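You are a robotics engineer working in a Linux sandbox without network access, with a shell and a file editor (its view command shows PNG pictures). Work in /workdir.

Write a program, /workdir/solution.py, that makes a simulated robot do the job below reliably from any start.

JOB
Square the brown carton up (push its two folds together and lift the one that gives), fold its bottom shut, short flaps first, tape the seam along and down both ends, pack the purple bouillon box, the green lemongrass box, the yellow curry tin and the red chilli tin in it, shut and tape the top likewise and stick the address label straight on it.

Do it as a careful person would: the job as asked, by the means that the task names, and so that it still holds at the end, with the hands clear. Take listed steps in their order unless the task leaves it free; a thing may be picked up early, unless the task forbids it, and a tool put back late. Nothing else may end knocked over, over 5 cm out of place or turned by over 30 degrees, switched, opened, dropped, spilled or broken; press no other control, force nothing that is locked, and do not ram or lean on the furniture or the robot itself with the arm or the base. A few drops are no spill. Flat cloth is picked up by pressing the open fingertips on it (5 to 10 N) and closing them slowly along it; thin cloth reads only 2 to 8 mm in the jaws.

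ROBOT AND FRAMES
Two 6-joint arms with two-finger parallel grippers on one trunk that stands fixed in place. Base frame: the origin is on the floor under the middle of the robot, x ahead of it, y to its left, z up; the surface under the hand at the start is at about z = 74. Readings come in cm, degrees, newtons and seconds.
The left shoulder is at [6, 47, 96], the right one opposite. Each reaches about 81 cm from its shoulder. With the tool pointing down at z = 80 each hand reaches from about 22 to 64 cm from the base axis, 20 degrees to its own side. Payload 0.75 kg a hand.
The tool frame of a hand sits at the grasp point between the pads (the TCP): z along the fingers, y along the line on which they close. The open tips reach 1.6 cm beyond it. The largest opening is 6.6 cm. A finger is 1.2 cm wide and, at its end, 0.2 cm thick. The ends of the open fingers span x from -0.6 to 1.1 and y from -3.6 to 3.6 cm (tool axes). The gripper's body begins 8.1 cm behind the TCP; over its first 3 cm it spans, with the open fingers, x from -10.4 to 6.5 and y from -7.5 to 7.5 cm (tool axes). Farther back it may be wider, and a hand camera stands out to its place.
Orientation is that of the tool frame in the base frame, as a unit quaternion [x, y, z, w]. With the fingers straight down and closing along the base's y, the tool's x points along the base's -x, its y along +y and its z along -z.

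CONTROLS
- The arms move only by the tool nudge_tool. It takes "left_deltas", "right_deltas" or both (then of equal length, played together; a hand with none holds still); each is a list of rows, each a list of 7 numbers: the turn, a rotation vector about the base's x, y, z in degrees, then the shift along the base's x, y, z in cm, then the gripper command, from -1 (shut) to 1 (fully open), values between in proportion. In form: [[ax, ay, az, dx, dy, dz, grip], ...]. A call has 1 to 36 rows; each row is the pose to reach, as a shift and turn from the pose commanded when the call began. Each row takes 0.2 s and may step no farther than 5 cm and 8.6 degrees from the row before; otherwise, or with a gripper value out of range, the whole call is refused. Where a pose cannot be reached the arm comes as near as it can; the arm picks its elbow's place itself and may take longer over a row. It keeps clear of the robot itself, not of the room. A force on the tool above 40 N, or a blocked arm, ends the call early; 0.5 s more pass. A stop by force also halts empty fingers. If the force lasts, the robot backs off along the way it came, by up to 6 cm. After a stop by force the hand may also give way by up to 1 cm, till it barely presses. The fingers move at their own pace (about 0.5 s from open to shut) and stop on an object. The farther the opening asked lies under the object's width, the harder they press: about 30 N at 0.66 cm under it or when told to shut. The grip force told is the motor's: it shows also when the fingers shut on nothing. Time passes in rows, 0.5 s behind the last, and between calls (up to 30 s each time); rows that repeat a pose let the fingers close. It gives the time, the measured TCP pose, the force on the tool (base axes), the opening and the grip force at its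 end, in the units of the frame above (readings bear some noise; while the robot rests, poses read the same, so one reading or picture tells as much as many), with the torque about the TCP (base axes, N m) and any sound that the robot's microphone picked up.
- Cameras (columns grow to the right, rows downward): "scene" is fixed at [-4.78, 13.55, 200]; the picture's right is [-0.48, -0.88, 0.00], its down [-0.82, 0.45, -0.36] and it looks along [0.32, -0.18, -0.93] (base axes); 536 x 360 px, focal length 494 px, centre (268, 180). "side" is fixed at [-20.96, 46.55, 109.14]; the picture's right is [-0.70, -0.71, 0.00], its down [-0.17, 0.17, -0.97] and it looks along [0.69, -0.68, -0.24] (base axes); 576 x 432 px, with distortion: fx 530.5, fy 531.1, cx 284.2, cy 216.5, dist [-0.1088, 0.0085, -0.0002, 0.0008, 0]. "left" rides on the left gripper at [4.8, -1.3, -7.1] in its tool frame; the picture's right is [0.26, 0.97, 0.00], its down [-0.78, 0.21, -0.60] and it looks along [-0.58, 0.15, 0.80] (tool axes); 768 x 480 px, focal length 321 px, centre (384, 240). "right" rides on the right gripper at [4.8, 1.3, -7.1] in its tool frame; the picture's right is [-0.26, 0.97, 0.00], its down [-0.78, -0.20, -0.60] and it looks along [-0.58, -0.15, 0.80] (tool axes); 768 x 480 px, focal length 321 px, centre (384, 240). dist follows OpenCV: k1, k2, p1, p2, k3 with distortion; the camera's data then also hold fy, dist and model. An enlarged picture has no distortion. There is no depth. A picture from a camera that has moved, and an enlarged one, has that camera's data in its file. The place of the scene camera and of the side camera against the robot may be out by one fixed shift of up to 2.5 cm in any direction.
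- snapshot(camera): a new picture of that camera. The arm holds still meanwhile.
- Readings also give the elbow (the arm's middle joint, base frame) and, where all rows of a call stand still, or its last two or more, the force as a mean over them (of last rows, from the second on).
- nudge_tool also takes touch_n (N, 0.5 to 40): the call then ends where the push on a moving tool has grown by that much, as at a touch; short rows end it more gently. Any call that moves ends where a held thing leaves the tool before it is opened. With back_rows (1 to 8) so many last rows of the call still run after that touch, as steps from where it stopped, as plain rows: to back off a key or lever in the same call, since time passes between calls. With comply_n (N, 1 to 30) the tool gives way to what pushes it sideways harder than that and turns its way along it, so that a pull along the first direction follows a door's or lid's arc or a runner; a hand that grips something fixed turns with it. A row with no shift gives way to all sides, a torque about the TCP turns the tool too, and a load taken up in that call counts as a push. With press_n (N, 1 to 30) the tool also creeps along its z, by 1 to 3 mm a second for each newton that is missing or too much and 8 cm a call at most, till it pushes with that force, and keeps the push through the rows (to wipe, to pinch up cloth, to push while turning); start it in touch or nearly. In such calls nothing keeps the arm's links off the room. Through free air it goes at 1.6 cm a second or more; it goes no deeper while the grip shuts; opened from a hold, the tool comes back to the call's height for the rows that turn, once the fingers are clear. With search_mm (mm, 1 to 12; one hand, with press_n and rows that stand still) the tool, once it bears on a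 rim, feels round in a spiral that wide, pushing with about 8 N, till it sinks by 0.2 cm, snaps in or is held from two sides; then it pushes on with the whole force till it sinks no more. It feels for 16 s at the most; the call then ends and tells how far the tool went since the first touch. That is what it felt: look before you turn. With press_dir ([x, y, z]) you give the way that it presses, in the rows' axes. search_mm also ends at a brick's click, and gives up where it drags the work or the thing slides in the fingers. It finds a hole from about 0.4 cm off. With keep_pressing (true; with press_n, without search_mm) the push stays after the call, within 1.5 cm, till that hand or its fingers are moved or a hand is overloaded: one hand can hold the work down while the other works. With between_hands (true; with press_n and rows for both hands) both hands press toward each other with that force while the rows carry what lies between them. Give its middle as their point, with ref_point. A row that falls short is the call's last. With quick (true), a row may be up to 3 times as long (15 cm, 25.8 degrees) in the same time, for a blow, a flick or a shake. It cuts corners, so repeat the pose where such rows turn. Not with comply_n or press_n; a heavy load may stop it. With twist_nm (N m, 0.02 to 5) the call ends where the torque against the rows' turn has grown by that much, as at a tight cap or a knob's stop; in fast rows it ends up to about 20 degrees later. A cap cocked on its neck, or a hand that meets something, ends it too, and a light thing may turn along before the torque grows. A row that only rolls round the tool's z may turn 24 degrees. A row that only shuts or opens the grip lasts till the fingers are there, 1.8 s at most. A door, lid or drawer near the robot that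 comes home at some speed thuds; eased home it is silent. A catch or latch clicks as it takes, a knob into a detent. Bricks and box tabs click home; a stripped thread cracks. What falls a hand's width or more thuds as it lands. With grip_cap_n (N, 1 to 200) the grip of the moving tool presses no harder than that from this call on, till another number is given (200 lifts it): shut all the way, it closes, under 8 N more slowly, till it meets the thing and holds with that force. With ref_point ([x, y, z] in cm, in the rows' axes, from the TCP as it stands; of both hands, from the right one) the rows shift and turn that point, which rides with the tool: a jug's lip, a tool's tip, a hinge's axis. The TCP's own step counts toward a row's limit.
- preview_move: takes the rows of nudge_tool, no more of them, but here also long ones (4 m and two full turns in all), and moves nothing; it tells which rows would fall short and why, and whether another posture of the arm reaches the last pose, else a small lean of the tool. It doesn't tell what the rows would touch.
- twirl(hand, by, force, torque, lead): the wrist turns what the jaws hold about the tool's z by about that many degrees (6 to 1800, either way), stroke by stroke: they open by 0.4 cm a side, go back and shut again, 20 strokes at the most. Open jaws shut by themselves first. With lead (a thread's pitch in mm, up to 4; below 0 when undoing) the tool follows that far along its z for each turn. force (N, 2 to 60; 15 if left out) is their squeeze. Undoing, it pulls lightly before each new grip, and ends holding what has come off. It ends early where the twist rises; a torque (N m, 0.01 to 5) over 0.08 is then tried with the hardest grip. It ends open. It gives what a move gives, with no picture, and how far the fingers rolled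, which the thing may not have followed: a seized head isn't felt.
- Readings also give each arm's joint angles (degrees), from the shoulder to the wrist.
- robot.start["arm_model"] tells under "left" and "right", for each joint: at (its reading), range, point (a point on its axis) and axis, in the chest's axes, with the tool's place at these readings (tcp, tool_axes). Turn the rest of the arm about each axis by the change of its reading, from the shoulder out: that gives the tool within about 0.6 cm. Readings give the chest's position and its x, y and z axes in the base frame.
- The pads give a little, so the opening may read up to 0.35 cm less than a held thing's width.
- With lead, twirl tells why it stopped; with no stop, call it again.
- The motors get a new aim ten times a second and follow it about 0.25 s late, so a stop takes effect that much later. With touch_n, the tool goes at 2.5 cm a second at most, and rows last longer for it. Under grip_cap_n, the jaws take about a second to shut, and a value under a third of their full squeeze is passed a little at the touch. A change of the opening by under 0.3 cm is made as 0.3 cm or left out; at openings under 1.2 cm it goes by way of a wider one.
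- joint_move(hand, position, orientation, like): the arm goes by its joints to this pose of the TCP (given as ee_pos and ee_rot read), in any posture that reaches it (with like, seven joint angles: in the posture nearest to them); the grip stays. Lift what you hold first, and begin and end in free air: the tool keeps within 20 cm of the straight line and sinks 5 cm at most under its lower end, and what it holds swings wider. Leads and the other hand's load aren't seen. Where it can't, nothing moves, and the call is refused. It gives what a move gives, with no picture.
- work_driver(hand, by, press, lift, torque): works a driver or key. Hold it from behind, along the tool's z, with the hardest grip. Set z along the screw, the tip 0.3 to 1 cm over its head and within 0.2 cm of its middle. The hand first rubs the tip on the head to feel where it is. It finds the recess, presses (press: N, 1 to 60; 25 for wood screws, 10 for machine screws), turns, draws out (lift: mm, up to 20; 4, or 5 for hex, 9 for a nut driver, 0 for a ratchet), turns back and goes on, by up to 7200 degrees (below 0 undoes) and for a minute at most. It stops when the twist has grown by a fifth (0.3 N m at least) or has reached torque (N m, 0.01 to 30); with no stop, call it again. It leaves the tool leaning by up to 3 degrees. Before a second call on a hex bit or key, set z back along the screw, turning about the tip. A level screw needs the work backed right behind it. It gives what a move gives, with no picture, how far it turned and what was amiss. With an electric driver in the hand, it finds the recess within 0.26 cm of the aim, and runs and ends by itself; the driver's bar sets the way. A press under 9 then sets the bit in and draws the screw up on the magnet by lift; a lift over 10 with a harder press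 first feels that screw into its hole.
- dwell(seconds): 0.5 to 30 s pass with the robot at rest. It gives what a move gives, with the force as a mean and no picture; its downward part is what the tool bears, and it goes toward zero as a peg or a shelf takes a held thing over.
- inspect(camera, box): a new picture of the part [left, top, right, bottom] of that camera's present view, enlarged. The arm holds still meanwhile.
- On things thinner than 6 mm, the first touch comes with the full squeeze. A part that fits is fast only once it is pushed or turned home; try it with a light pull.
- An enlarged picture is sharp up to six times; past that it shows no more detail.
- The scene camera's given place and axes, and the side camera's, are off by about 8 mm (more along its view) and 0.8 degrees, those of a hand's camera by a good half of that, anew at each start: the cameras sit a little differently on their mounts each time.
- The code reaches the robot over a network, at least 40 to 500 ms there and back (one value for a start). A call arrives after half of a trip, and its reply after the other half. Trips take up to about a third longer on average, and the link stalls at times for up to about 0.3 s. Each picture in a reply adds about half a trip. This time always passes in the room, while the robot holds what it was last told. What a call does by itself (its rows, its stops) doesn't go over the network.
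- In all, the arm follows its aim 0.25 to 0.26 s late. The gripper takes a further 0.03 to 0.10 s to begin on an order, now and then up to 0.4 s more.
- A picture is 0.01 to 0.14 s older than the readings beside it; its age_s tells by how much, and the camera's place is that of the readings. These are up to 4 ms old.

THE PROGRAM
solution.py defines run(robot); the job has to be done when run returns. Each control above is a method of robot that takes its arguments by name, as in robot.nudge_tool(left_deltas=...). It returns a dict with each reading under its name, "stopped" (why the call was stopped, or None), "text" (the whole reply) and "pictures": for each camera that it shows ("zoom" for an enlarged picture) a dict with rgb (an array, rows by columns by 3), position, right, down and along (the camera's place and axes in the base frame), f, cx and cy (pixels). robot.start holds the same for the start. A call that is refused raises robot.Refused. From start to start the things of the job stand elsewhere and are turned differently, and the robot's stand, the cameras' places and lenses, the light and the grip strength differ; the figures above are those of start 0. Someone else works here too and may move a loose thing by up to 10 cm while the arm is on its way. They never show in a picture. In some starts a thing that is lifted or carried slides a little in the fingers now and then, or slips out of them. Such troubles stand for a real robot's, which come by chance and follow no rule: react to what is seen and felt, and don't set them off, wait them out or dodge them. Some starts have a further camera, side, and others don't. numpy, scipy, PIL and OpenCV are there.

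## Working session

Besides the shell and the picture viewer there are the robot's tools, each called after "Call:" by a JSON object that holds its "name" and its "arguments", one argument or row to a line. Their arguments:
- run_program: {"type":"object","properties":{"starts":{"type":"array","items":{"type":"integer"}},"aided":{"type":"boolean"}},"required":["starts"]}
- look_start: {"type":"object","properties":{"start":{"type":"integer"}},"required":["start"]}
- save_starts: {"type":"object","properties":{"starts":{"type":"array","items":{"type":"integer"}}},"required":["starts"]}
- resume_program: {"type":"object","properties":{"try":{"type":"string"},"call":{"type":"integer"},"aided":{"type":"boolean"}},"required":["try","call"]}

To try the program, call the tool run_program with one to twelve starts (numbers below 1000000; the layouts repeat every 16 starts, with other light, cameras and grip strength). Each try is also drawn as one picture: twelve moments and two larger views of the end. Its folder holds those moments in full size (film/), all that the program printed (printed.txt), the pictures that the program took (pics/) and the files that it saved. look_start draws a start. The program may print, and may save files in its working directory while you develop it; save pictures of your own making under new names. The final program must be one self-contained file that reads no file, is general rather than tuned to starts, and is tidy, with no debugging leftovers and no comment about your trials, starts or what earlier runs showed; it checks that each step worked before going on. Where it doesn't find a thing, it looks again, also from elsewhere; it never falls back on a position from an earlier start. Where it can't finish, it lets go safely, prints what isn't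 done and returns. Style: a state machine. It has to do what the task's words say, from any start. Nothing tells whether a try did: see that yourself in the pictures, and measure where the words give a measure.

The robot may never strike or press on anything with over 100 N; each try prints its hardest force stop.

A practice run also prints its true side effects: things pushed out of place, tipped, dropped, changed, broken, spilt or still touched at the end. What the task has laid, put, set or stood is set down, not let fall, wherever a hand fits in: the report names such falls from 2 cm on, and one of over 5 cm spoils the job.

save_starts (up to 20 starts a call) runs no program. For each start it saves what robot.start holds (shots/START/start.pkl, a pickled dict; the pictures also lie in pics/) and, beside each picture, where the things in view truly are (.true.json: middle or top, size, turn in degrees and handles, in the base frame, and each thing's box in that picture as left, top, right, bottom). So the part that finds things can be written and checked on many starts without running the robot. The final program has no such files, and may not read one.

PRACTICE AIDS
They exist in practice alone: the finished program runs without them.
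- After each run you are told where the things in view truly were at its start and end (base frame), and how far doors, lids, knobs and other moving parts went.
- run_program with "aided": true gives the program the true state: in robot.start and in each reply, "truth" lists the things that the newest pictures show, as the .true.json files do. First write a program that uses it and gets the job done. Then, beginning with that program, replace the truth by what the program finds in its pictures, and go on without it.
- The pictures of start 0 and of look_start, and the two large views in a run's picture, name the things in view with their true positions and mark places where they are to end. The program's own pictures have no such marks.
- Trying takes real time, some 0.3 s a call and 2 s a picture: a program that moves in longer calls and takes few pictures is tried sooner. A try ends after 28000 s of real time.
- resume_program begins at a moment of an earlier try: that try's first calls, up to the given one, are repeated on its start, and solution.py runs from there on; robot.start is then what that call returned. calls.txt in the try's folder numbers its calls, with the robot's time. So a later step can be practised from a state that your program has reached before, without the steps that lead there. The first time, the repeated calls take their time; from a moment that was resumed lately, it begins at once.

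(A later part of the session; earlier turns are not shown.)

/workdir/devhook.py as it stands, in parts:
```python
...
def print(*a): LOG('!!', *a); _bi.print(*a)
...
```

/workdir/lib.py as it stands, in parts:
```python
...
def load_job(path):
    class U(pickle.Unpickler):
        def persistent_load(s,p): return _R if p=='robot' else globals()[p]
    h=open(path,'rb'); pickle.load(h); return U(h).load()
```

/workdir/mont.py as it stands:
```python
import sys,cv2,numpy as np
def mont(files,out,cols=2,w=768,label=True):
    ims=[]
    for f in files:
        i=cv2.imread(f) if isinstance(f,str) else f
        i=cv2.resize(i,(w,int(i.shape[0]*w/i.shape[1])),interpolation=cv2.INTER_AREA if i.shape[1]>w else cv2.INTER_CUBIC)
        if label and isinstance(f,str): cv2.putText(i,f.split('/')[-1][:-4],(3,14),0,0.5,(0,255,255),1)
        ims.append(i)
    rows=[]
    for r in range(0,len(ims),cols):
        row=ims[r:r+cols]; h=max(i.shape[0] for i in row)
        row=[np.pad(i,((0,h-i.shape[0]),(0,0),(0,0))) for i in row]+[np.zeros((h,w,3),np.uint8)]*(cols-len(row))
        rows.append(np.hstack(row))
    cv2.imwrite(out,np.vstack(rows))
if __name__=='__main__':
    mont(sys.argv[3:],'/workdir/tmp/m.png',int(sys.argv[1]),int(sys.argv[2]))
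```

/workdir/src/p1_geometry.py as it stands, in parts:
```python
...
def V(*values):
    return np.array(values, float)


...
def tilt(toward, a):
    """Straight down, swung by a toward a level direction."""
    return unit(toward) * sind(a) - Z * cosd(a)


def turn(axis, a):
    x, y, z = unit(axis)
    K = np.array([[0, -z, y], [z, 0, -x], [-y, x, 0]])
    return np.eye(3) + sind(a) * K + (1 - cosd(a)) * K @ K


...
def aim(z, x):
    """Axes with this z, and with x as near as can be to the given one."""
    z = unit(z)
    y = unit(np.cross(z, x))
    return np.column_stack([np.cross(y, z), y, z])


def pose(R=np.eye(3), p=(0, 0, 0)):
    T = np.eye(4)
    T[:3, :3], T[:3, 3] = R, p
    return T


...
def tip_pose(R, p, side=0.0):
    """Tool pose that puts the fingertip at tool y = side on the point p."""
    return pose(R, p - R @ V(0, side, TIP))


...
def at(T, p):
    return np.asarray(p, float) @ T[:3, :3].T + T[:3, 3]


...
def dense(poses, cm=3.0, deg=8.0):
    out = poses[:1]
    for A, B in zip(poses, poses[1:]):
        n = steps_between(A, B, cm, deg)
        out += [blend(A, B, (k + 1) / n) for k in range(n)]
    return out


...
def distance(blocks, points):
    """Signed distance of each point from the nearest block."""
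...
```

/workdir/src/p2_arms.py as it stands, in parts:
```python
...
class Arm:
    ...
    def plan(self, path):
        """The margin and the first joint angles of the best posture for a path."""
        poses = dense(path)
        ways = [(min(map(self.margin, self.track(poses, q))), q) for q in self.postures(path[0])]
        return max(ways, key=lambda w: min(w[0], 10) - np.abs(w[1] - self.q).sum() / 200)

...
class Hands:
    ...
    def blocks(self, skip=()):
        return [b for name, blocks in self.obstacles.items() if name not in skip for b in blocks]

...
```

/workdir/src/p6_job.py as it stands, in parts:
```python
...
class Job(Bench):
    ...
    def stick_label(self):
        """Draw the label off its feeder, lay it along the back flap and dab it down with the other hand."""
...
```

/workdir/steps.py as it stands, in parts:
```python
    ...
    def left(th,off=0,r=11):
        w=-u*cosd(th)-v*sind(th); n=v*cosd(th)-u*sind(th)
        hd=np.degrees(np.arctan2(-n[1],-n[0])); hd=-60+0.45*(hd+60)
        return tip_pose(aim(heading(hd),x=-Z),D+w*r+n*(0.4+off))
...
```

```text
truly, at the start (base frame, cm): brown carton middle [37.3, -12.5, 74.2], turned -80.0 degrees; purple bouillon box middle [39.0, 12.4, 75.6], turned 7.0 degrees; brown carton inside top [32.9, -13.3, 81.8], turned -80.0 degrees; green lemongrass box middle [26.5, 11.8, 75.7], turned 120.0 degrees; yellow curry tin middle [43.1, 4.2, 75.9], turned -90.0 degrees; red chilli tin middle [56.9, -12.1, 75.8], turned -135.0 degrees; address label middle [57.0, 12.3, 81.5], turned -114.0 degrees; brown carton back wall middle [39.9, -27.3, 75.1], turned to 178.0 degrees (shut 90.0, open 0.0); brown carton back top flap middle [48.7, -25.7, 75.1], turned to 0.0 degrees (shut 90.0, open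 0.0); brown carton back bottom flap middle [31.2, -28.8, 75.1], turned to 0.0 degrees (shut 90.0, open 0.0); brown carton left wall middle [36.7, -9.0, 74.8], turned to 2.0 degrees (shut 90.0, open 0.0); brown carton front top flap middle [46.0, -11.0, 74.2], turned to 0.0 degrees (shut 90.0, open 0.0); brown carton front bottom flap middle [28.5, -14.1, 74.2], turned to 0.0 degrees (shut 90.0, open 0.0); brown carton left top flap middle [45.0, -7.6, 74.8], turned to 0.0 degrees (shut 90.0, open 0.0); brown carton left bottom flap middle [28.3, -10.5, 74.8], turned to 0.0 degrees (shut 90.0, open 0.0); red tape gun middle [43.6, -45.1, 76.9], turned 10.0 degrees
truly, at the end (base frame, cm): brown carton middle [47.0, -6.8, 79.2], turned -44.0 degrees; purple bouillon box middle [45.2, -10.7, 76.3], turned -43.0 degrees; brown carton inside top [41.6, -12.3, 74.8], turned -44.0 degrees; green lemongrass box middle [39.5, -15.3, 76.4], turned 135.0 degrees; yellow curry tin middle [45.0, -9.8, 79.8], turned 162.0 degrees; red chilli tin middle [39.1, -14.8, 79.9], turned 5.0 degrees; address label middle [44.3, -10.7, 84.5], turned -135.0 degrees; wooden leg middle [36.1, -68.2, 78.0], turned -90.0 degrees; wooden leg middle [36.1, -73.8, 78.0], turned -90.0 degrees; wooden leg middle [36.1, -79.4, 78.0], turned -90.0 degrees; thumb nut middle [29.1, -66.3, 74.6], turned -90.0 degrees; wooden leg middle [36.1, -85.0, 78.0], turned -90.0 degrees; steel drip dish middle [49.6, -68.5, 75.0], turned -90.0 degrees; broth cup lid middle [33.4, 48.0, 75.4], turned -90.0 degrees; thumb nut middle [35.6, -90.7, 74.6], turned -90.0 degrees; black support ring middle [50.1, -84.5, 74.5], turned -90.0 degrees
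truly, parts that move: brown carton back wall turns from 90 (shut) to 0 (open) degrees: 178 at the start, 45 to 178 on the way, 92.5 at the end; brown carton back top flap turns from 90 (shut) to 0 (open) degrees: 0 at the start, -53.8 to 90.5 on the way, 90.4 at the end; brown carton back bottom flap turns from 90 (shut) to 0 (open) degrees: 0 at the start, -30.1 to 90.4 on the way, 90 at the end; brown carton left wall turns from 90 (shut) to 0 (open) degrees: 2 at the start, 2 to 135 on the way, 87.5 at the end; brown carton front top flap turns from 90 (shut) to 0 (open) degrees: 0 at the start, -52.4 to 90.4 on the way, 90.4 at the end; brown carton front bottom flap turns from 90 (shut) to 0 (open) degrees: 0 at the start, -1.8 to 90.3 on the way, 90 at the end; brown carton left top flap turns from 90 (shut) to 0 (open) degrees: 0 at the start, 0 to 154.5 on the way, 91.6 at the end; brown carton left bottom flap turns from 90 (shut) to 0 (open) degrees: 0 at the start, 0 to 153 on the way, 89.7 at the end
pack: no free way for the right arm
The carton is packed, taped and labelled.

start 86: the program ran to its end; ended at 1244 s after 716 calls; force stops 0; side effects: none; picture: runs/129_start86/film.png
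truly, at the start (base frame, cm): brown carton middle [37.5, -5.0, 74.2], turned -102.0 degrees; purple bouillon box middle [31.8, 18.1, 75.6], turned 37.0 degrees; brown carton inside top [33.2, -4.1, 81.8], turned -102.0 degrees; green lemongrass box middle [44.8, 26.2, 75.7], turned -152.0 degrees; yellow curry tin middle [45.3, 13.7, 75.9], turned 52.0 degrees; red chilli tin middle [55.3, 8.2, 75.8], turned 130.0 degrees; address label middle [60.6, 20.3, 81.5], turned -89.0 degrees; black pepper shaker middle [33.4, 41.5, 76.8], turned -90.0 degrees; blue toothpick holder middle [26.2, 38.5, 76.9], turned -90.0 degrees; label feeder middle [63.2, 20.3, 77.7], turned -89.0 degrees; brown carton back bottom flap middle [25.7, -17.9, 75.1], turned to 0.0 degrees (shut 90.0, open 0.0); brown carton front bottom flap middle [28.8, -3.2, 74.2], turned to 0.0 degrees (shut 90.0, open 0.0); brown carton left bottom flap middle [29.9, 0.1, 74.8], turned to 0.0 degrees (shut 90.0, open 0.0); white salt shaker middle [33.4, 49.0, 76.8], turned -90.0 degrees; brown carton back wall middle [34.4, -19.7, 75.1], turned to 178.0 degrees (shut 90.0, open 0.0); brown carton left wall middle [38.2, -1.6, 74.8], turned to 2.0 degrees (shut 90.0, open 0.0)
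truly, at the end (base frame, cm): brown carton middle [46.9, -8.5, 79.2], turned -47.0 degrees; purple bouillon box middle [44.1, -10.7, 76.3], turned 141.0 degrees; brown carton inside top [41.3, -13.7, 74.8], turned -47.0 degrees; green lemongrass box middle [38.6, -16.1, 76.4], turned -45.0 degrees; yellow curry tin middle [45.1, -10.7, 79.8], turned 123.0 degrees; red chilli tin middle [39.0, -16.3, 79.9], turned 23.0 degrees; address label middle [43.9, -12.5, 84.5], turned -137.0 degrees; wooden leg middle [36.1, -69.4, 78.0], turned -90.0 degrees; wooden leg middle [36.1, -63.8, 78.0], turned -90.0 degrees; wooden leg middle [36.1, -75.0, 78.0], turned -90.0 degrees; wooden leg middle [36.1, -58.2, 78.0], turned -90.0 degrees; green dip pot middle [26.2, 62.2, 75.8], turned -90.0 degrees; thumb nut middle [29.1, -67.5, 74.6], turned -90.0 degrees; thumb nut middle [29.1, -61.9, 74.6], turned -90.0 degrees; broth cup lid middle [33.4, 58.0, 75.4], turned -90.0 degrees; thumb nut middle [29.1, -56.3, 74.6], turned -90.0 degrees
truly, parts that move: brown carton back bottom flap turns from 90 (shut) to 0 (open) degrees: 0 at the start, -25.9 to 90.5 on the way, 90 at the end; brown carton front bottom flap turns from 90 (shut) to 0 (open) degrees: 0 at the start, -1.5 to 90.4 on the way, 90 at the end; brown carton left bottom flap turns from 90 (shut) to 0 (open) degrees: 0 at the start, 0 to 157.6 on the way, 89.7 at the end; brown carton back wall turns from 90 (shut) to 0 (open) degrees: 178 at the start, 45 to 178 on the way, 92.5 at the end; brown carton left wall turns from 90 (shut) to 0 (open) degrees: 2 at the start, 2 to 135 on the way, 87.5 at the end; brown carton right bottom flap turns from 90 (shut) to 0 (open) degrees: -0 at the start, -0.1 to 156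 on the way, 89.7 at the end; brown carton left top flap turns from 90 (shut) to 0 (open) degrees: 0 at the start, 0 to 155.1 on the way, 93 at the end; brown carton front top flap turns from 90 (shut) to 0 (open) degrees: 0 at the start, -52.4 to 90.4 on the way, 90.4 at the end
pack: stopped in row 4 (left hand): the held thing left the tool; the commanded pose is now the measured one
while letting go: lost the red chilli tin
The carton is packed, taped and labelled.

start 87: the program ran to its end; ended at 1124 s after 815 calls; force stops 1, the hardest at 40 N; side effects: none; picture: runs/129_start87/film.png
truly, at the start (base frame, cm): brown carton middle [49.2, -17.8, 74.2], turned -107.0 degrees; purple bouillon box middle [26.9, -7.8, 75.6], turned 107.0 degrees; brown carton inside top [45.0, -16.4, 81.8], turned -107.0 degrees; green lemongrass box middle [26.4, 12.0, 75.7], turned -57.0 degrees; yellow curry tin middle [42.3, 2.2, 75.9], turned -106.0 degrees; red chilli tin middle [44.3, 13.0, 75.8], turned 22.0 degrees; address label middle [55.7, 8.0, 81.5], turned -66.0 degrees; brown carton back bottom flap middle [36.3, -29.4, 75.1], turned to 0.0 degrees (shut 90.0, open 0.0); brown carton right bottom flap middle [35.6, -32.9, 74.4], turned to -0.0 degrees (shut 90.0, open 0.0); brown carton back wall middle [44.8, -32.1, 75.1], turned to 178.0 degrees (shut 90.0, open 0.0); brown carton front bottom flap middle [40.8, -15.1, 74.2], turned to 0.0 degrees (shut 90.0, open 0.0); brown carton left bottom flap middle [42.2, -11.9, 74.8], turned to 0.0 degrees (shut 90.0, open 0.0); brown carton left wall middle [50.3, -14.4, 74.8], turned to 2.0 degrees (shut 90.0, open 0.0); blue toothpick holder middle [26.2, 28.5, 76.9], turned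 -90.0 degrees; brown carton back top flap middle [53.3, -34.7, 75.1], turned to 0.0 degrees (shut 90.0, open 0.0); black pepper shaker middle [33.4, 31.5, 76.8], turned -90.0 degrees
truly, at the end (base frame, cm): brown carton middle [46.9, -9.5, 79.2], turned -43.0 degrees; purple bouillon box middle [43.8, -11.8, 76.3], turned -38.0 degrees; brown carton inside top [41.7, -15.2, 74.8], turned -43.0 degrees; green lemongrass box middle [39.4, -17.4, 76.4], turned 138.0 degrees; yellow curry tin middle [44.6, -11.5, 79.8], turned 28.0 degrees; red chilli tin middle [39.7, -17.3, 79.9], turned 100.0 degrees; address label middle [44.0, -13.2, 84.5], turned -133.0 degrees; wooden leg middle [36.1, -68.2, 78.0], turned -90.0 degrees; wooden leg middle [36.1, -73.8, 78.0], turned -90.0 degrees; wooden leg middle [36.1, -79.4, 78.0], turned -90.0 degrees; thumb nut middle [29.1, -71.9, 74.6], turned -90.0 degrees; thumb nut middle [29.1, -66.3, 74.6], turned -90.0 degrees; wooden leg middle [36.1, -85.0, 78.0], turned -90.0 degrees; thumb nut middle [29.1, -77.5, 74.6], turned -90.0 degrees; snuffer lid middle [27.1, -85.4, 75.1], turned -90.0 degrees; steel drip dish middle [49.6, -68.5, 75.0], turned -90.0 degrees
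truly, parts that move: brown carton back bottom flap turns from 90 (shut) to 0 (open) degrees: 0 at the start, -18.3 to 90.4 on the way, 90 at the end; brown carton right bottom flap turns from 90 (shut) to 0 (open) degrees: -0 at the start, -0.9 to 155.5 on the way, 89.7 at the end; brown carton back wall turns from 90 (shut) to 0 (open) degrees: 178 at the start, 45 to 178 on the way, 92.5 at the end; brown carton front bottom flap turns from 90 (shut) to 0 (open) degrees: 0 at the start, -0.1 to 90.4 on the way, 90 at the end; brown carton left bottom flap turns from 90 (shut) to 0 (open) degrees: 0 at the start, 0 to 154.3 on the way, 89.7 at the end; brown carton left wall turns from 90 (shut) to 0 (open) degrees: 2 at the start, 2 to 135 on the way, 87.5 at the end; brown carton back top flap turns from 90 (shut) to 0 (open) degrees: 0 at the start, -54.2 to 90.5 on the way, 90.4 at the end; brown carton front top flap turns from 90 (shut) to 0 (open) degrees: 0 at the start, -52.7 to 90.4 on the way, 90.4 at the end
stick_label: stopped in row 3 (left hand): the force on the tool passed its limit at 40 N (the readings are from after the stop); the commanded pose is now the measured one
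The carton is packed, taped and labelled.
```

```bash
cd /workdir
cp -r src tmp/src_129; python3 - <<'EOF'
import glob,cv2,numpy as np
ims=[]
for d in sorted(glob.glob('runs/129_*')):
    f=sorted(glob.glob(d+'/f*_paper*.jpg') or glob.glob(d+'/f[0-9]*_0.jpg'))[-1]
    im=cv2.imread(f); im=cv2.resize(im,(360,242)); cv2.putText(im,d[-2:],(4,16),0,.6,(0,255,255),2); ims.append(im)
cv2.imwrite('tmp/m.png',np.vstack([np.hstack(ims[i:i+4]) for i in range(0,12,4)]))
EOF
for d in runs/129_*; do echo ${d: -2} $(grep -h "coverage" $d/log.txt | awk '{printf "%.2f ",$2}'); done
```

```text
72 1.00 1.00 1.00 1.00 1.00 1.00
73 1.00 1.00 1.00 1.00 1.00 1.00
74 1.00 1.00 1.00 1.00 1.00 1.00
75 1.00 1.00 1.00 1.00 1.00 1.00
80 1.00 1.00 1.00 1.00 1.00 1.00
81 1.00 1.00 1.00 1.00 1.00 1.00
82 1.00 1.00 1.00 1.00 1.00 1.00
83 1.00 1.00 1.00 1.00 1.00 1.00
84 1.00 1.00 1.00 1.00 1.00 1.00
85 1.00 1.00 1.00 1.00 1.00 1.00
86 1.00 1.00 1.00 1.00 1.00 1.00
87 1.00 1.00 1.00 1.00 1.00 1.00
```

View /workdir/tmp/m.png

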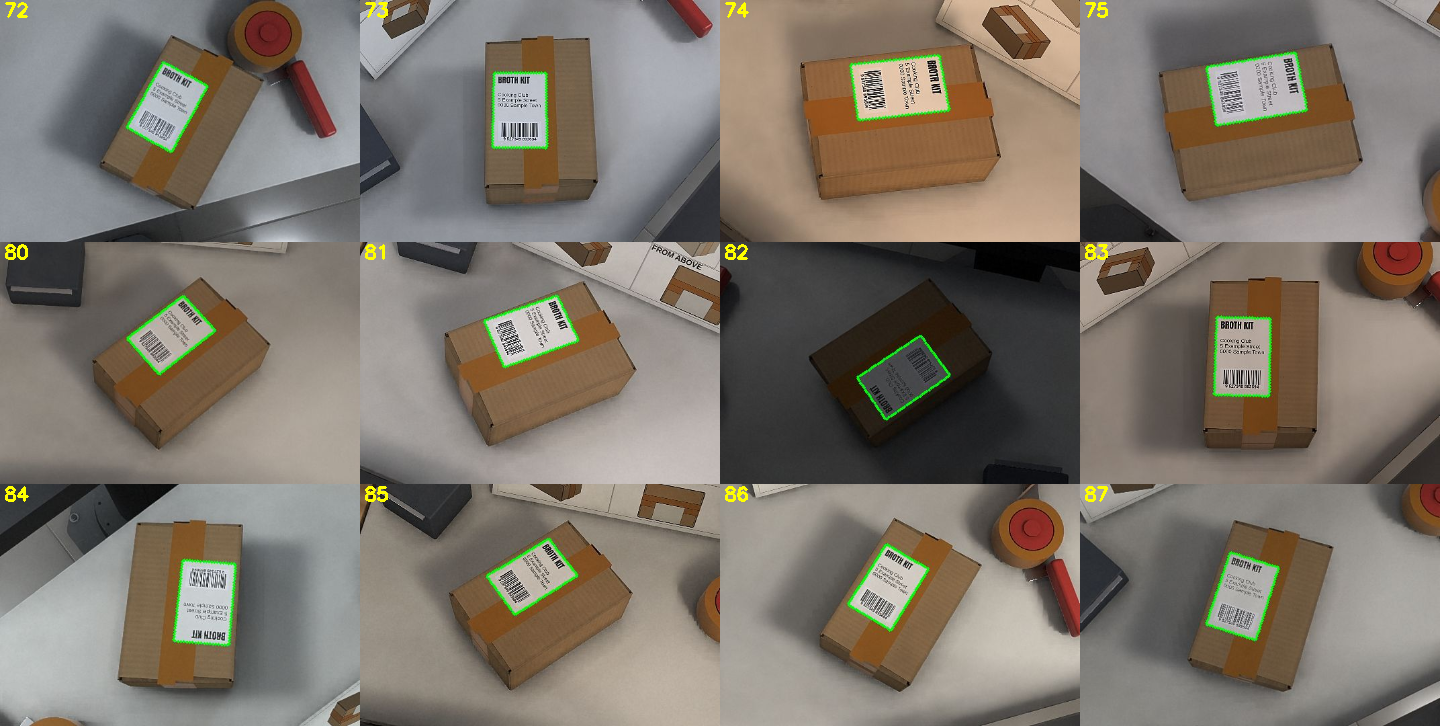

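```bash
cd /workdir && awk '/^== stick_label/{n++} n==1' runs/129_start87/log.txt | grep -v "truth\|inspe\|snaps" | tr -s ' ' | cut -c1-190 | head -16; grep -h -A6 "^== stick_label" runs/129_start8[35]/log.txt | head -0; ls runs/129_start87/*trouble*; python3 mont.py 3 480 runs/129_start87/*trouble*
```

```text
== stick_label at call 766 t 1057 cpu 68
 fit 767_158 card share 0.86 n 201 x[41.3 -14.3 -42.1 92.3 90. 90. 90. 90. 90. 90. 89.9 89.9] sd 0.04
 fit 769_159 paper share 1.00 n 94 x[55.9 8. 23.7] sd 0.05 | label [55.7, 8.0, 81.5] -66.0 t0
770 1059s stick_label:2028 nudge L1 tip[32.8 69.8 105.1] lag[0.2 0.1 -0 ] a0 F[4 4 2] w3.50
771 1061s stick_label:2029 joint L0 tip[69.7 28.6 122.6] q[27 24 65 86 -35 25]
772 1063s stick_label:2029 joint L0 tip[48.1 4.5 87 ] q[65 56 57 111 -79 26]
 fit 773_160 paper share 0.94 n 81 x[56.1 8.2 23.7] sd 0.08 | label [55.7, 8.0, 81.5] -66.0 t0 | feeder [58.1, 9.0, 77.7] -66.0 t0
774 1064s stick_label:2031 nudge L3 tip[49 3.4 87 ] lag[-0.4 1.5 -5.4] a5 F[0 2 0] w3.50 STOP stopped in row 3 (left hand): the force on the tool passed its limit at 40 N (the readings are f
 stick_label:2031 move:329 move:441 play:422
!! stick_label: stopped in row 3 (left hand): the force on the tool passed its limit at 40 N (the readings are from after the stop); the commanded pose is now the measured one
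778 1066s clear:1287<let_go:1295 nudge R2 tip[33.3 -69.4 105.1] lag[-0 -0.1 0 ] a0 F[1 -0 -1] w6.55
779 1067s clear:1287<let_go:1295 nudge L2 tip[49 3.4 87 ] lag[0 -0 -0] a1 F[4 -8 -4] w6.00
780 1069s clear:1290<let_go:1295 nudge L8 tip[45.5 1.7 95.6] lag[0.1 0.3 -1 ] a2 F[-0 -1 -5] w6.00
781 1071s park:1035<let_go:1295 joint L0 tip[66.6 44.2 130.7] q[7 8 80 48 -17 4]
782 1073s park:1035<let_go:1295 joint L0 tip[33.2 69.9 105.1] q[-39 -24 119 -2 49 -0]
runs/129_start87/f775_trouble_scene.jpg
runs/129_start87/f776_trouble_left.jpg
runs/129_start87/f777_trouble_right.jpg
```

View /workdir/tmp/m.png

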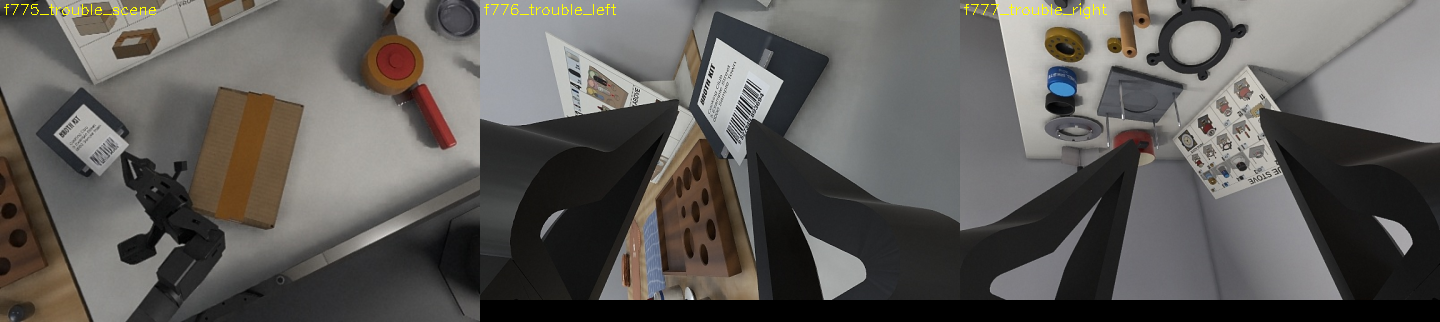

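```bash
cd /workdir && cat > tmp/lab.py <<'EOF'
from lib import *
for f in sorted(glob.glob('runs/129_*/job_*stick_label.pkl'))+sorted(glob.glob('runs/116_start7[069]/job_*stick_label.pkl')):
    j=load_job(f); box,label,left=j.box,j.label,j.left; out=[]
    for s in (0,10,20,30,-10):
        flat_hand = aim(tilt(X, 65), -Y)@turn(Y,s)
        end = lambda x, z=0.0: label.pose @ tip_pose(flat_hand, V(x - 5.7, 0, 7.5 + z))
        lay = lambda x, z: box.pose @ pose(p=(0, 3, box.top)) @ tip_pose(flat_hand, V(x, 0, z))
        path=[end(-5, 3), end(-2.5), end(1.3), end(-2,1.5),end(-6,6),end(-8, 15), lay(-2.5, 13), lay(-4.4, 0.6)]
        P=np.vstack([at(T,left.shapes[4]) for T in dense(path[:6],1)])
        out.append(f'{s}: r{distance(box.blocks(),P).min():4.1f} m{left.plan(path)[0]:3.0f}')
    print(f[14:16],label.place.round(),box.state[:3].round(),' | '.join(out))
EOF
export PYTHONPATH=.:$PYTHONPATH; python3 tmp/lab.py
```

```text
72 [ 63.  22. -14.] [ 43. -14. -43.] 0: r20.8 m 12 | 10: r22.4 m -2 | 20: r24.2 m  4 | 30: r26.0 m 18 | -10: r19.0 m 24
73 [ 57.   9. -13.] [ 41. -15. -46.] 0: r 7.7 m 12 | 10: r 9.3 m -2 | 20: r11.1 m-18 | 30: r12.9 m  4 | -10: r 6.0 m 25
74 [57. 13.  2.] [ 42. -13. -44.] 0: r 5.8 m 10 | 10: r 7.3 m -4 | 20: r 9.0 m -7 | 30: r10.8 m -8 | -10: r 4.0 m 23
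75 [ 64.  15. -11.] [ 43. -14. -45.] 0: r13.0 m  7 | 10: r14.7 m-26 | 20: r16.3 m -5 | 30: r18.1 m 19 | -10: r11.3 m 21
80 [55.  8.  1.] [ 42. -15. -45.] 0: r 2.9 m  9 | 10: r 4.5 m -4 | 20: r 6.3 m-15 | 30: r 8.1 m-12 | -10: r 1.6 m 20
81 [57.  9.  5.] [ 42. -14. -44.] 0: r 2.1 m 12 | 10: r 3.4 m -2 | 20: r 4.9 m-10 | 30: r 6.6 m -9 | -10: r 1.3 m 16
82 [56.  8.  5.] [ 41. -14. -42.] 0: r 1.8 m 13 | 10: r 2.8 m -1 | 20: r 4.2 m -4 | 30: r 5.9 m -5 | -10: r 1.1 m 15
83 [58. 19. 10.] [ 42. -14. -43.] 0: r 9.9 m 13 | 10: r11.7 m -0 | 20: r13.2 m-13 | 30: r14.9 m-11 | -10: r 8.6 m 23
84 [57. 16. 10.] [ 42. -15. -42.] 0: r 8.4 m 15 | 10: r10.1 m  1 | 20: r11.6 m-11 | 30: r13.3 m -7 | -10: r 7.0 m 22
85 [ 57.  12. -24.] [ 41. -14. -43.] 0: r11.8 m 11 | 10: r13.4 m -2 | 20: r15.2 m  5 | 30: r17.1 m 19 | -10: r10.1 m 24
86 [61. 20.  1.] [ 42. -14. -46.] 0: r14.5 m  8 | 10: r16.2 m -4 | 20: r17.8 m-11 | 30: r19.6 m-10 | -10: r12.9 m 21
87 [56.  8. 24.] [ 41. -14. -42.] 0: r-1.5 m  7 | 10: r-0.2 m  0 | 20: r 1.2 m -4 | 30: r 1.9 m -6 | -10: r-3.1 m -7
87 [56.  8. 24.] [ 41. -14. -42.] 0: r-1.4 m  7 | 10: r-0.1 m  0 | 20: r 1.4 m -3 | 30: r 2.2 m -6 | -10: r-3.0 m -6
70 [61. 20.  1.] [ 42. -14. -43.] 0: r14.9 m 12 | 10: r16.6 m -1 | 20: r18.2 m -8 | 30: r20.0 m -7 | -10: r13.4 m 25
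76 [53. 11. -3.] [ 42. -13. -38.] 0: r 5.3 m 16 | 10: r 6.9 m  5 | 20: r 8.7 m -4 | 30: r10.5 m -4 | -10: r 3.6 m 25
79 [59. 16.  9.] [ 41. -15. -40.] 0: r 9.0 m 15 | 10: r10.5 m  1 | 20: r12.0 m -4 | 30: r13.6 m -8 | -10: r 8.1 m 20
```

```bash
cd /workdir; ls; wc -l src/*.py; cat tmp/lab.py; grep -n "def " src/p6_job.py
```

```text
__pycache__
base.py
build.py
devhook.py
dry.py
ed.py
eyes.py
flip.py
layout.py
lg.py
lib.py
mont.py
pics
pnp.py
runs
shots
solution.py
src
start0
steps.py
tl.sh
tmp
tw.sh
xl.sh
   165 src/p1_geometry.py
   340 src/p2_arms.py
   276 src/p3_vision.py
   227 src/p4_things.py
   231 src/p5_bench.py
   828 src/p6_job.py
  2067 total
from lib import *
for f in sorted(glob.glob('runs/129_*/job_*stick_label.pkl'))+sorted(glob.glob('runs/116_start7[069]/job_*stick_label.pkl')):
    j=load_job(f); box,label,left=j.box,j.label,j.left; out=[]
    for s in (0,10,20,30,-10):
        flat_hand = aim(tilt(X, 65), -Y)@turn(Y,s)
        end = lambda x, z=0.0: label.pose @ tip_pose(flat_hand, V(x - 5.7, 0, 7.5 + z))
        lay = lambda x, z: box.pose @ pose(p=(0, 3, box.top)) @ tip_pose(flat_hand, V(x, 0, z))
        path=[end(-5, 3), end(-2.5), end(1.3), end(-2,1.5),end(-6,6),end(-8, 15), lay(-2.5, 13), lay(-4.4, 0.6)]
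        P=np.vstack([at(T,left.shapes[4]) for T in dense(path[:6],1)])
        out.append(f'{s}: r{distance(box.blocks(),P).min():4.1f} m{left.plan(path)[0]:3.0f}')
    print(f[14:16],label.place.round(),box.state[:3].round(),' | '.join(out))
17:    def __init__(self, robot):
22:    def labelled(self):
25:    def run(self, state='survey'):
43:    def let_go(self):
45:        def clear(arm):
62:    def survey(self):
74:    def calibrate(self):
98:    def take_stock(self):
110:    def scoop_pose(T, v, z):
114:    def raising(T, table, *stages):
119:    def scoop_path(self, T):
122:    def holding_down(self, T, blocks):
132:    def sweep(self, place):
137:    def in_the_way(self, blocks):
140:    def scoop_place(self):
173:    def make_room(self):
203:    def stand_up(self):
246:    def square(self):
255:        def post(angle, off=0.0):
283:    def pinch_flap(self, arm, k, x, leans, goal=None, angles=()):
300:    def centre_box(self):
313:    def short_flaps(self):
378:    def long_flaps(self):
384:        def front(a, off=0.1):
388:        def back(p, roll, width):
429:    def check_shut(self):
437:    def gun_lift(self, home):
449:    def fetch_gun(self):
472:    def hang_gun(self):
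492:    def with_gun(self, x, z, lean, push=0.0):
498:    def see_gun(self, swivels=(0, -3, 3)):
511:    def roll(self, *waypoints, borne=False, cm=0.6, deg=3):
518:    def hear(self, sound, otherwise):
522:    def dab(self, x, z, lean, push):
531:    def stick(self, x, levels, lean, pushes):
553:    def tape(self):
587:    def lay_gun(self):
605:    def return_gun(self):
617:    def check_tape(self):
634:    def hold_shut(self):
649:    def turn_over(self):
655:        def clasp(arm, middle, line, roll, pitch, press):
661:        def legs(way):
680:    def open_top(self):
704:    def packing_path(self, good, K, facing, roll):
715:    def pack(self):
730:        def worth(how):
756:    def floor_for(self, good):
759:    def find_inside(self, good, arm, glance=False):
778:    def stick_label(self):
815:    def check_label(self):
827:def run(robot):
```

```bash
cd /workdir; sed -n 755,860p src/p6_job.py
```

```text
    def floor_for(self, good):
        return 2 * BOARD + sum(g.height for g in self.packed if g.row == good.row)

    def find_inside(self, good, arm, glance=False):
        """Look into the carton for a good; one that is found there counts as packed."""
        x, y = self.box.state[:2]
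        target = V(x, y, TABLE + 3)
        view = self.eyes.scene(self.box.points) if glance else self.peek(arm, target, [Z * 31 + heading(a) * 2 for a in (0, 180)])
        good.level = self.floor_for(good)
        place = good.seek(view, (x - 10, x + 10, y - 10, y + 10))
        if place is None or (np.abs(at(inv(self.box.pose), V(*place[:2], 0))[:2]) > (10, 6.5)).any():
            good.level = 0.0
            return False
        good.place = place
        good.fit([view], place)
        self.hands.obstacles.pop(good.name, None)
        self.packed.append(good)
        self.done = 3 if self.loose else 4
        return True

    # The label

    def stick_label(self):
        """Draw the label off its feeder, lay it along the back flap and dab it down with the other hand."""
        left, right = self.hands.arms
        box, label = self.box, self.label
        self.see_box()
        self.locate([label], self.hands.arms)
        flat_hand = aim(tilt(X, 65), -Y)
        end = lambda x, z=0.0: label.pose @ tip_pose(flat_hand, V(x - 5.7, 0, 7.5 + z))
        top = lambda: box.pose @ pose(p=(0, 3, box.top))
        lay = lambda x, z: top() @ tip_pose(flat_hand, V(x, 0, z))
        dab = lambda x, z: top() @ tip_pose(aim(tilt(V(-1, 1, 0), 25), -Y), V(x, 0, z))
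        left.grip(3.5, hold=0)
        left.goto([end(-5, 3), end(-3), end(1.3), end(-8, 15), lay(-2.5, 13), lay(-4.4, 0.6)])
        self.sight(label, left)
        left.move(end(-2.5))
        left.settle(end(-2.5), 1)
        left.shift(label.pose[:3, 0] * 3.8, cm=1)
        left.grip(0)
        left.move([end(-2, 1.5), end(-6, 6), end(-8, 15)], cm=0.9, loaded=True)
        right.grip(0, hold=0)
        right.goto([dab(11, 9), dab(3, 0), dab(-4, 0)])
        left.held = grid((-4, 4), (-7, 7), (2, 12), 3)
        left.goto([lay(-2.5, 13), lay(-4.4, 0.6)])
        self.see_box(right, needed=False)
        left.move(lay(-2.5, 11))
        left.move([lay(-2.5, 6.3), lay(-3.5, 4), lay(-4.4, 0.6)], cm=0.8, loaded=True)
        left.held = np.zeros((0, 3))
        right.move([dab(3.8, 3), dab(3.8, -0.6), dab(3.8, -0.6), dab(3.8, 1.5), dab(0, 1.5), dab(0, -0.6)], cm=1.2, loaded=True)
        left.grip(0.8)
        left.move(lay(-8, 1.2), cm=0.5, loaded=True)
        left.move(lay(-14, 6))
        for x in (-2.5, -4.6):
            right.move([shifted(right.goal, Z * 2.1), dab(x, 1.5), dab(x, -0.6)], cm=1.2, loaded=True)
        right.shift(Z * 8, loaded=True)
        self.park(left, right)
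        return 'check_label'

    def check_label(self):
        box, label = self.box, self.label
        self.see_box()
        label.level = box.top - 7.5
        if not label.fit([self.eyes.scene(box.points)], place_of(box.pose @ pose(p=3 * Y)), 2.0, 25):
            raise Trouble('the label is not on the carton')
        if abs(wrap(label.place[2] - box.state[2])) > 6:
            raise Trouble('the label is askew')
        self.done = len(TASKS)
        return None if self.gun_home is None else 'fetch_gun'


def run(robot):
    Job(robot).run()
```

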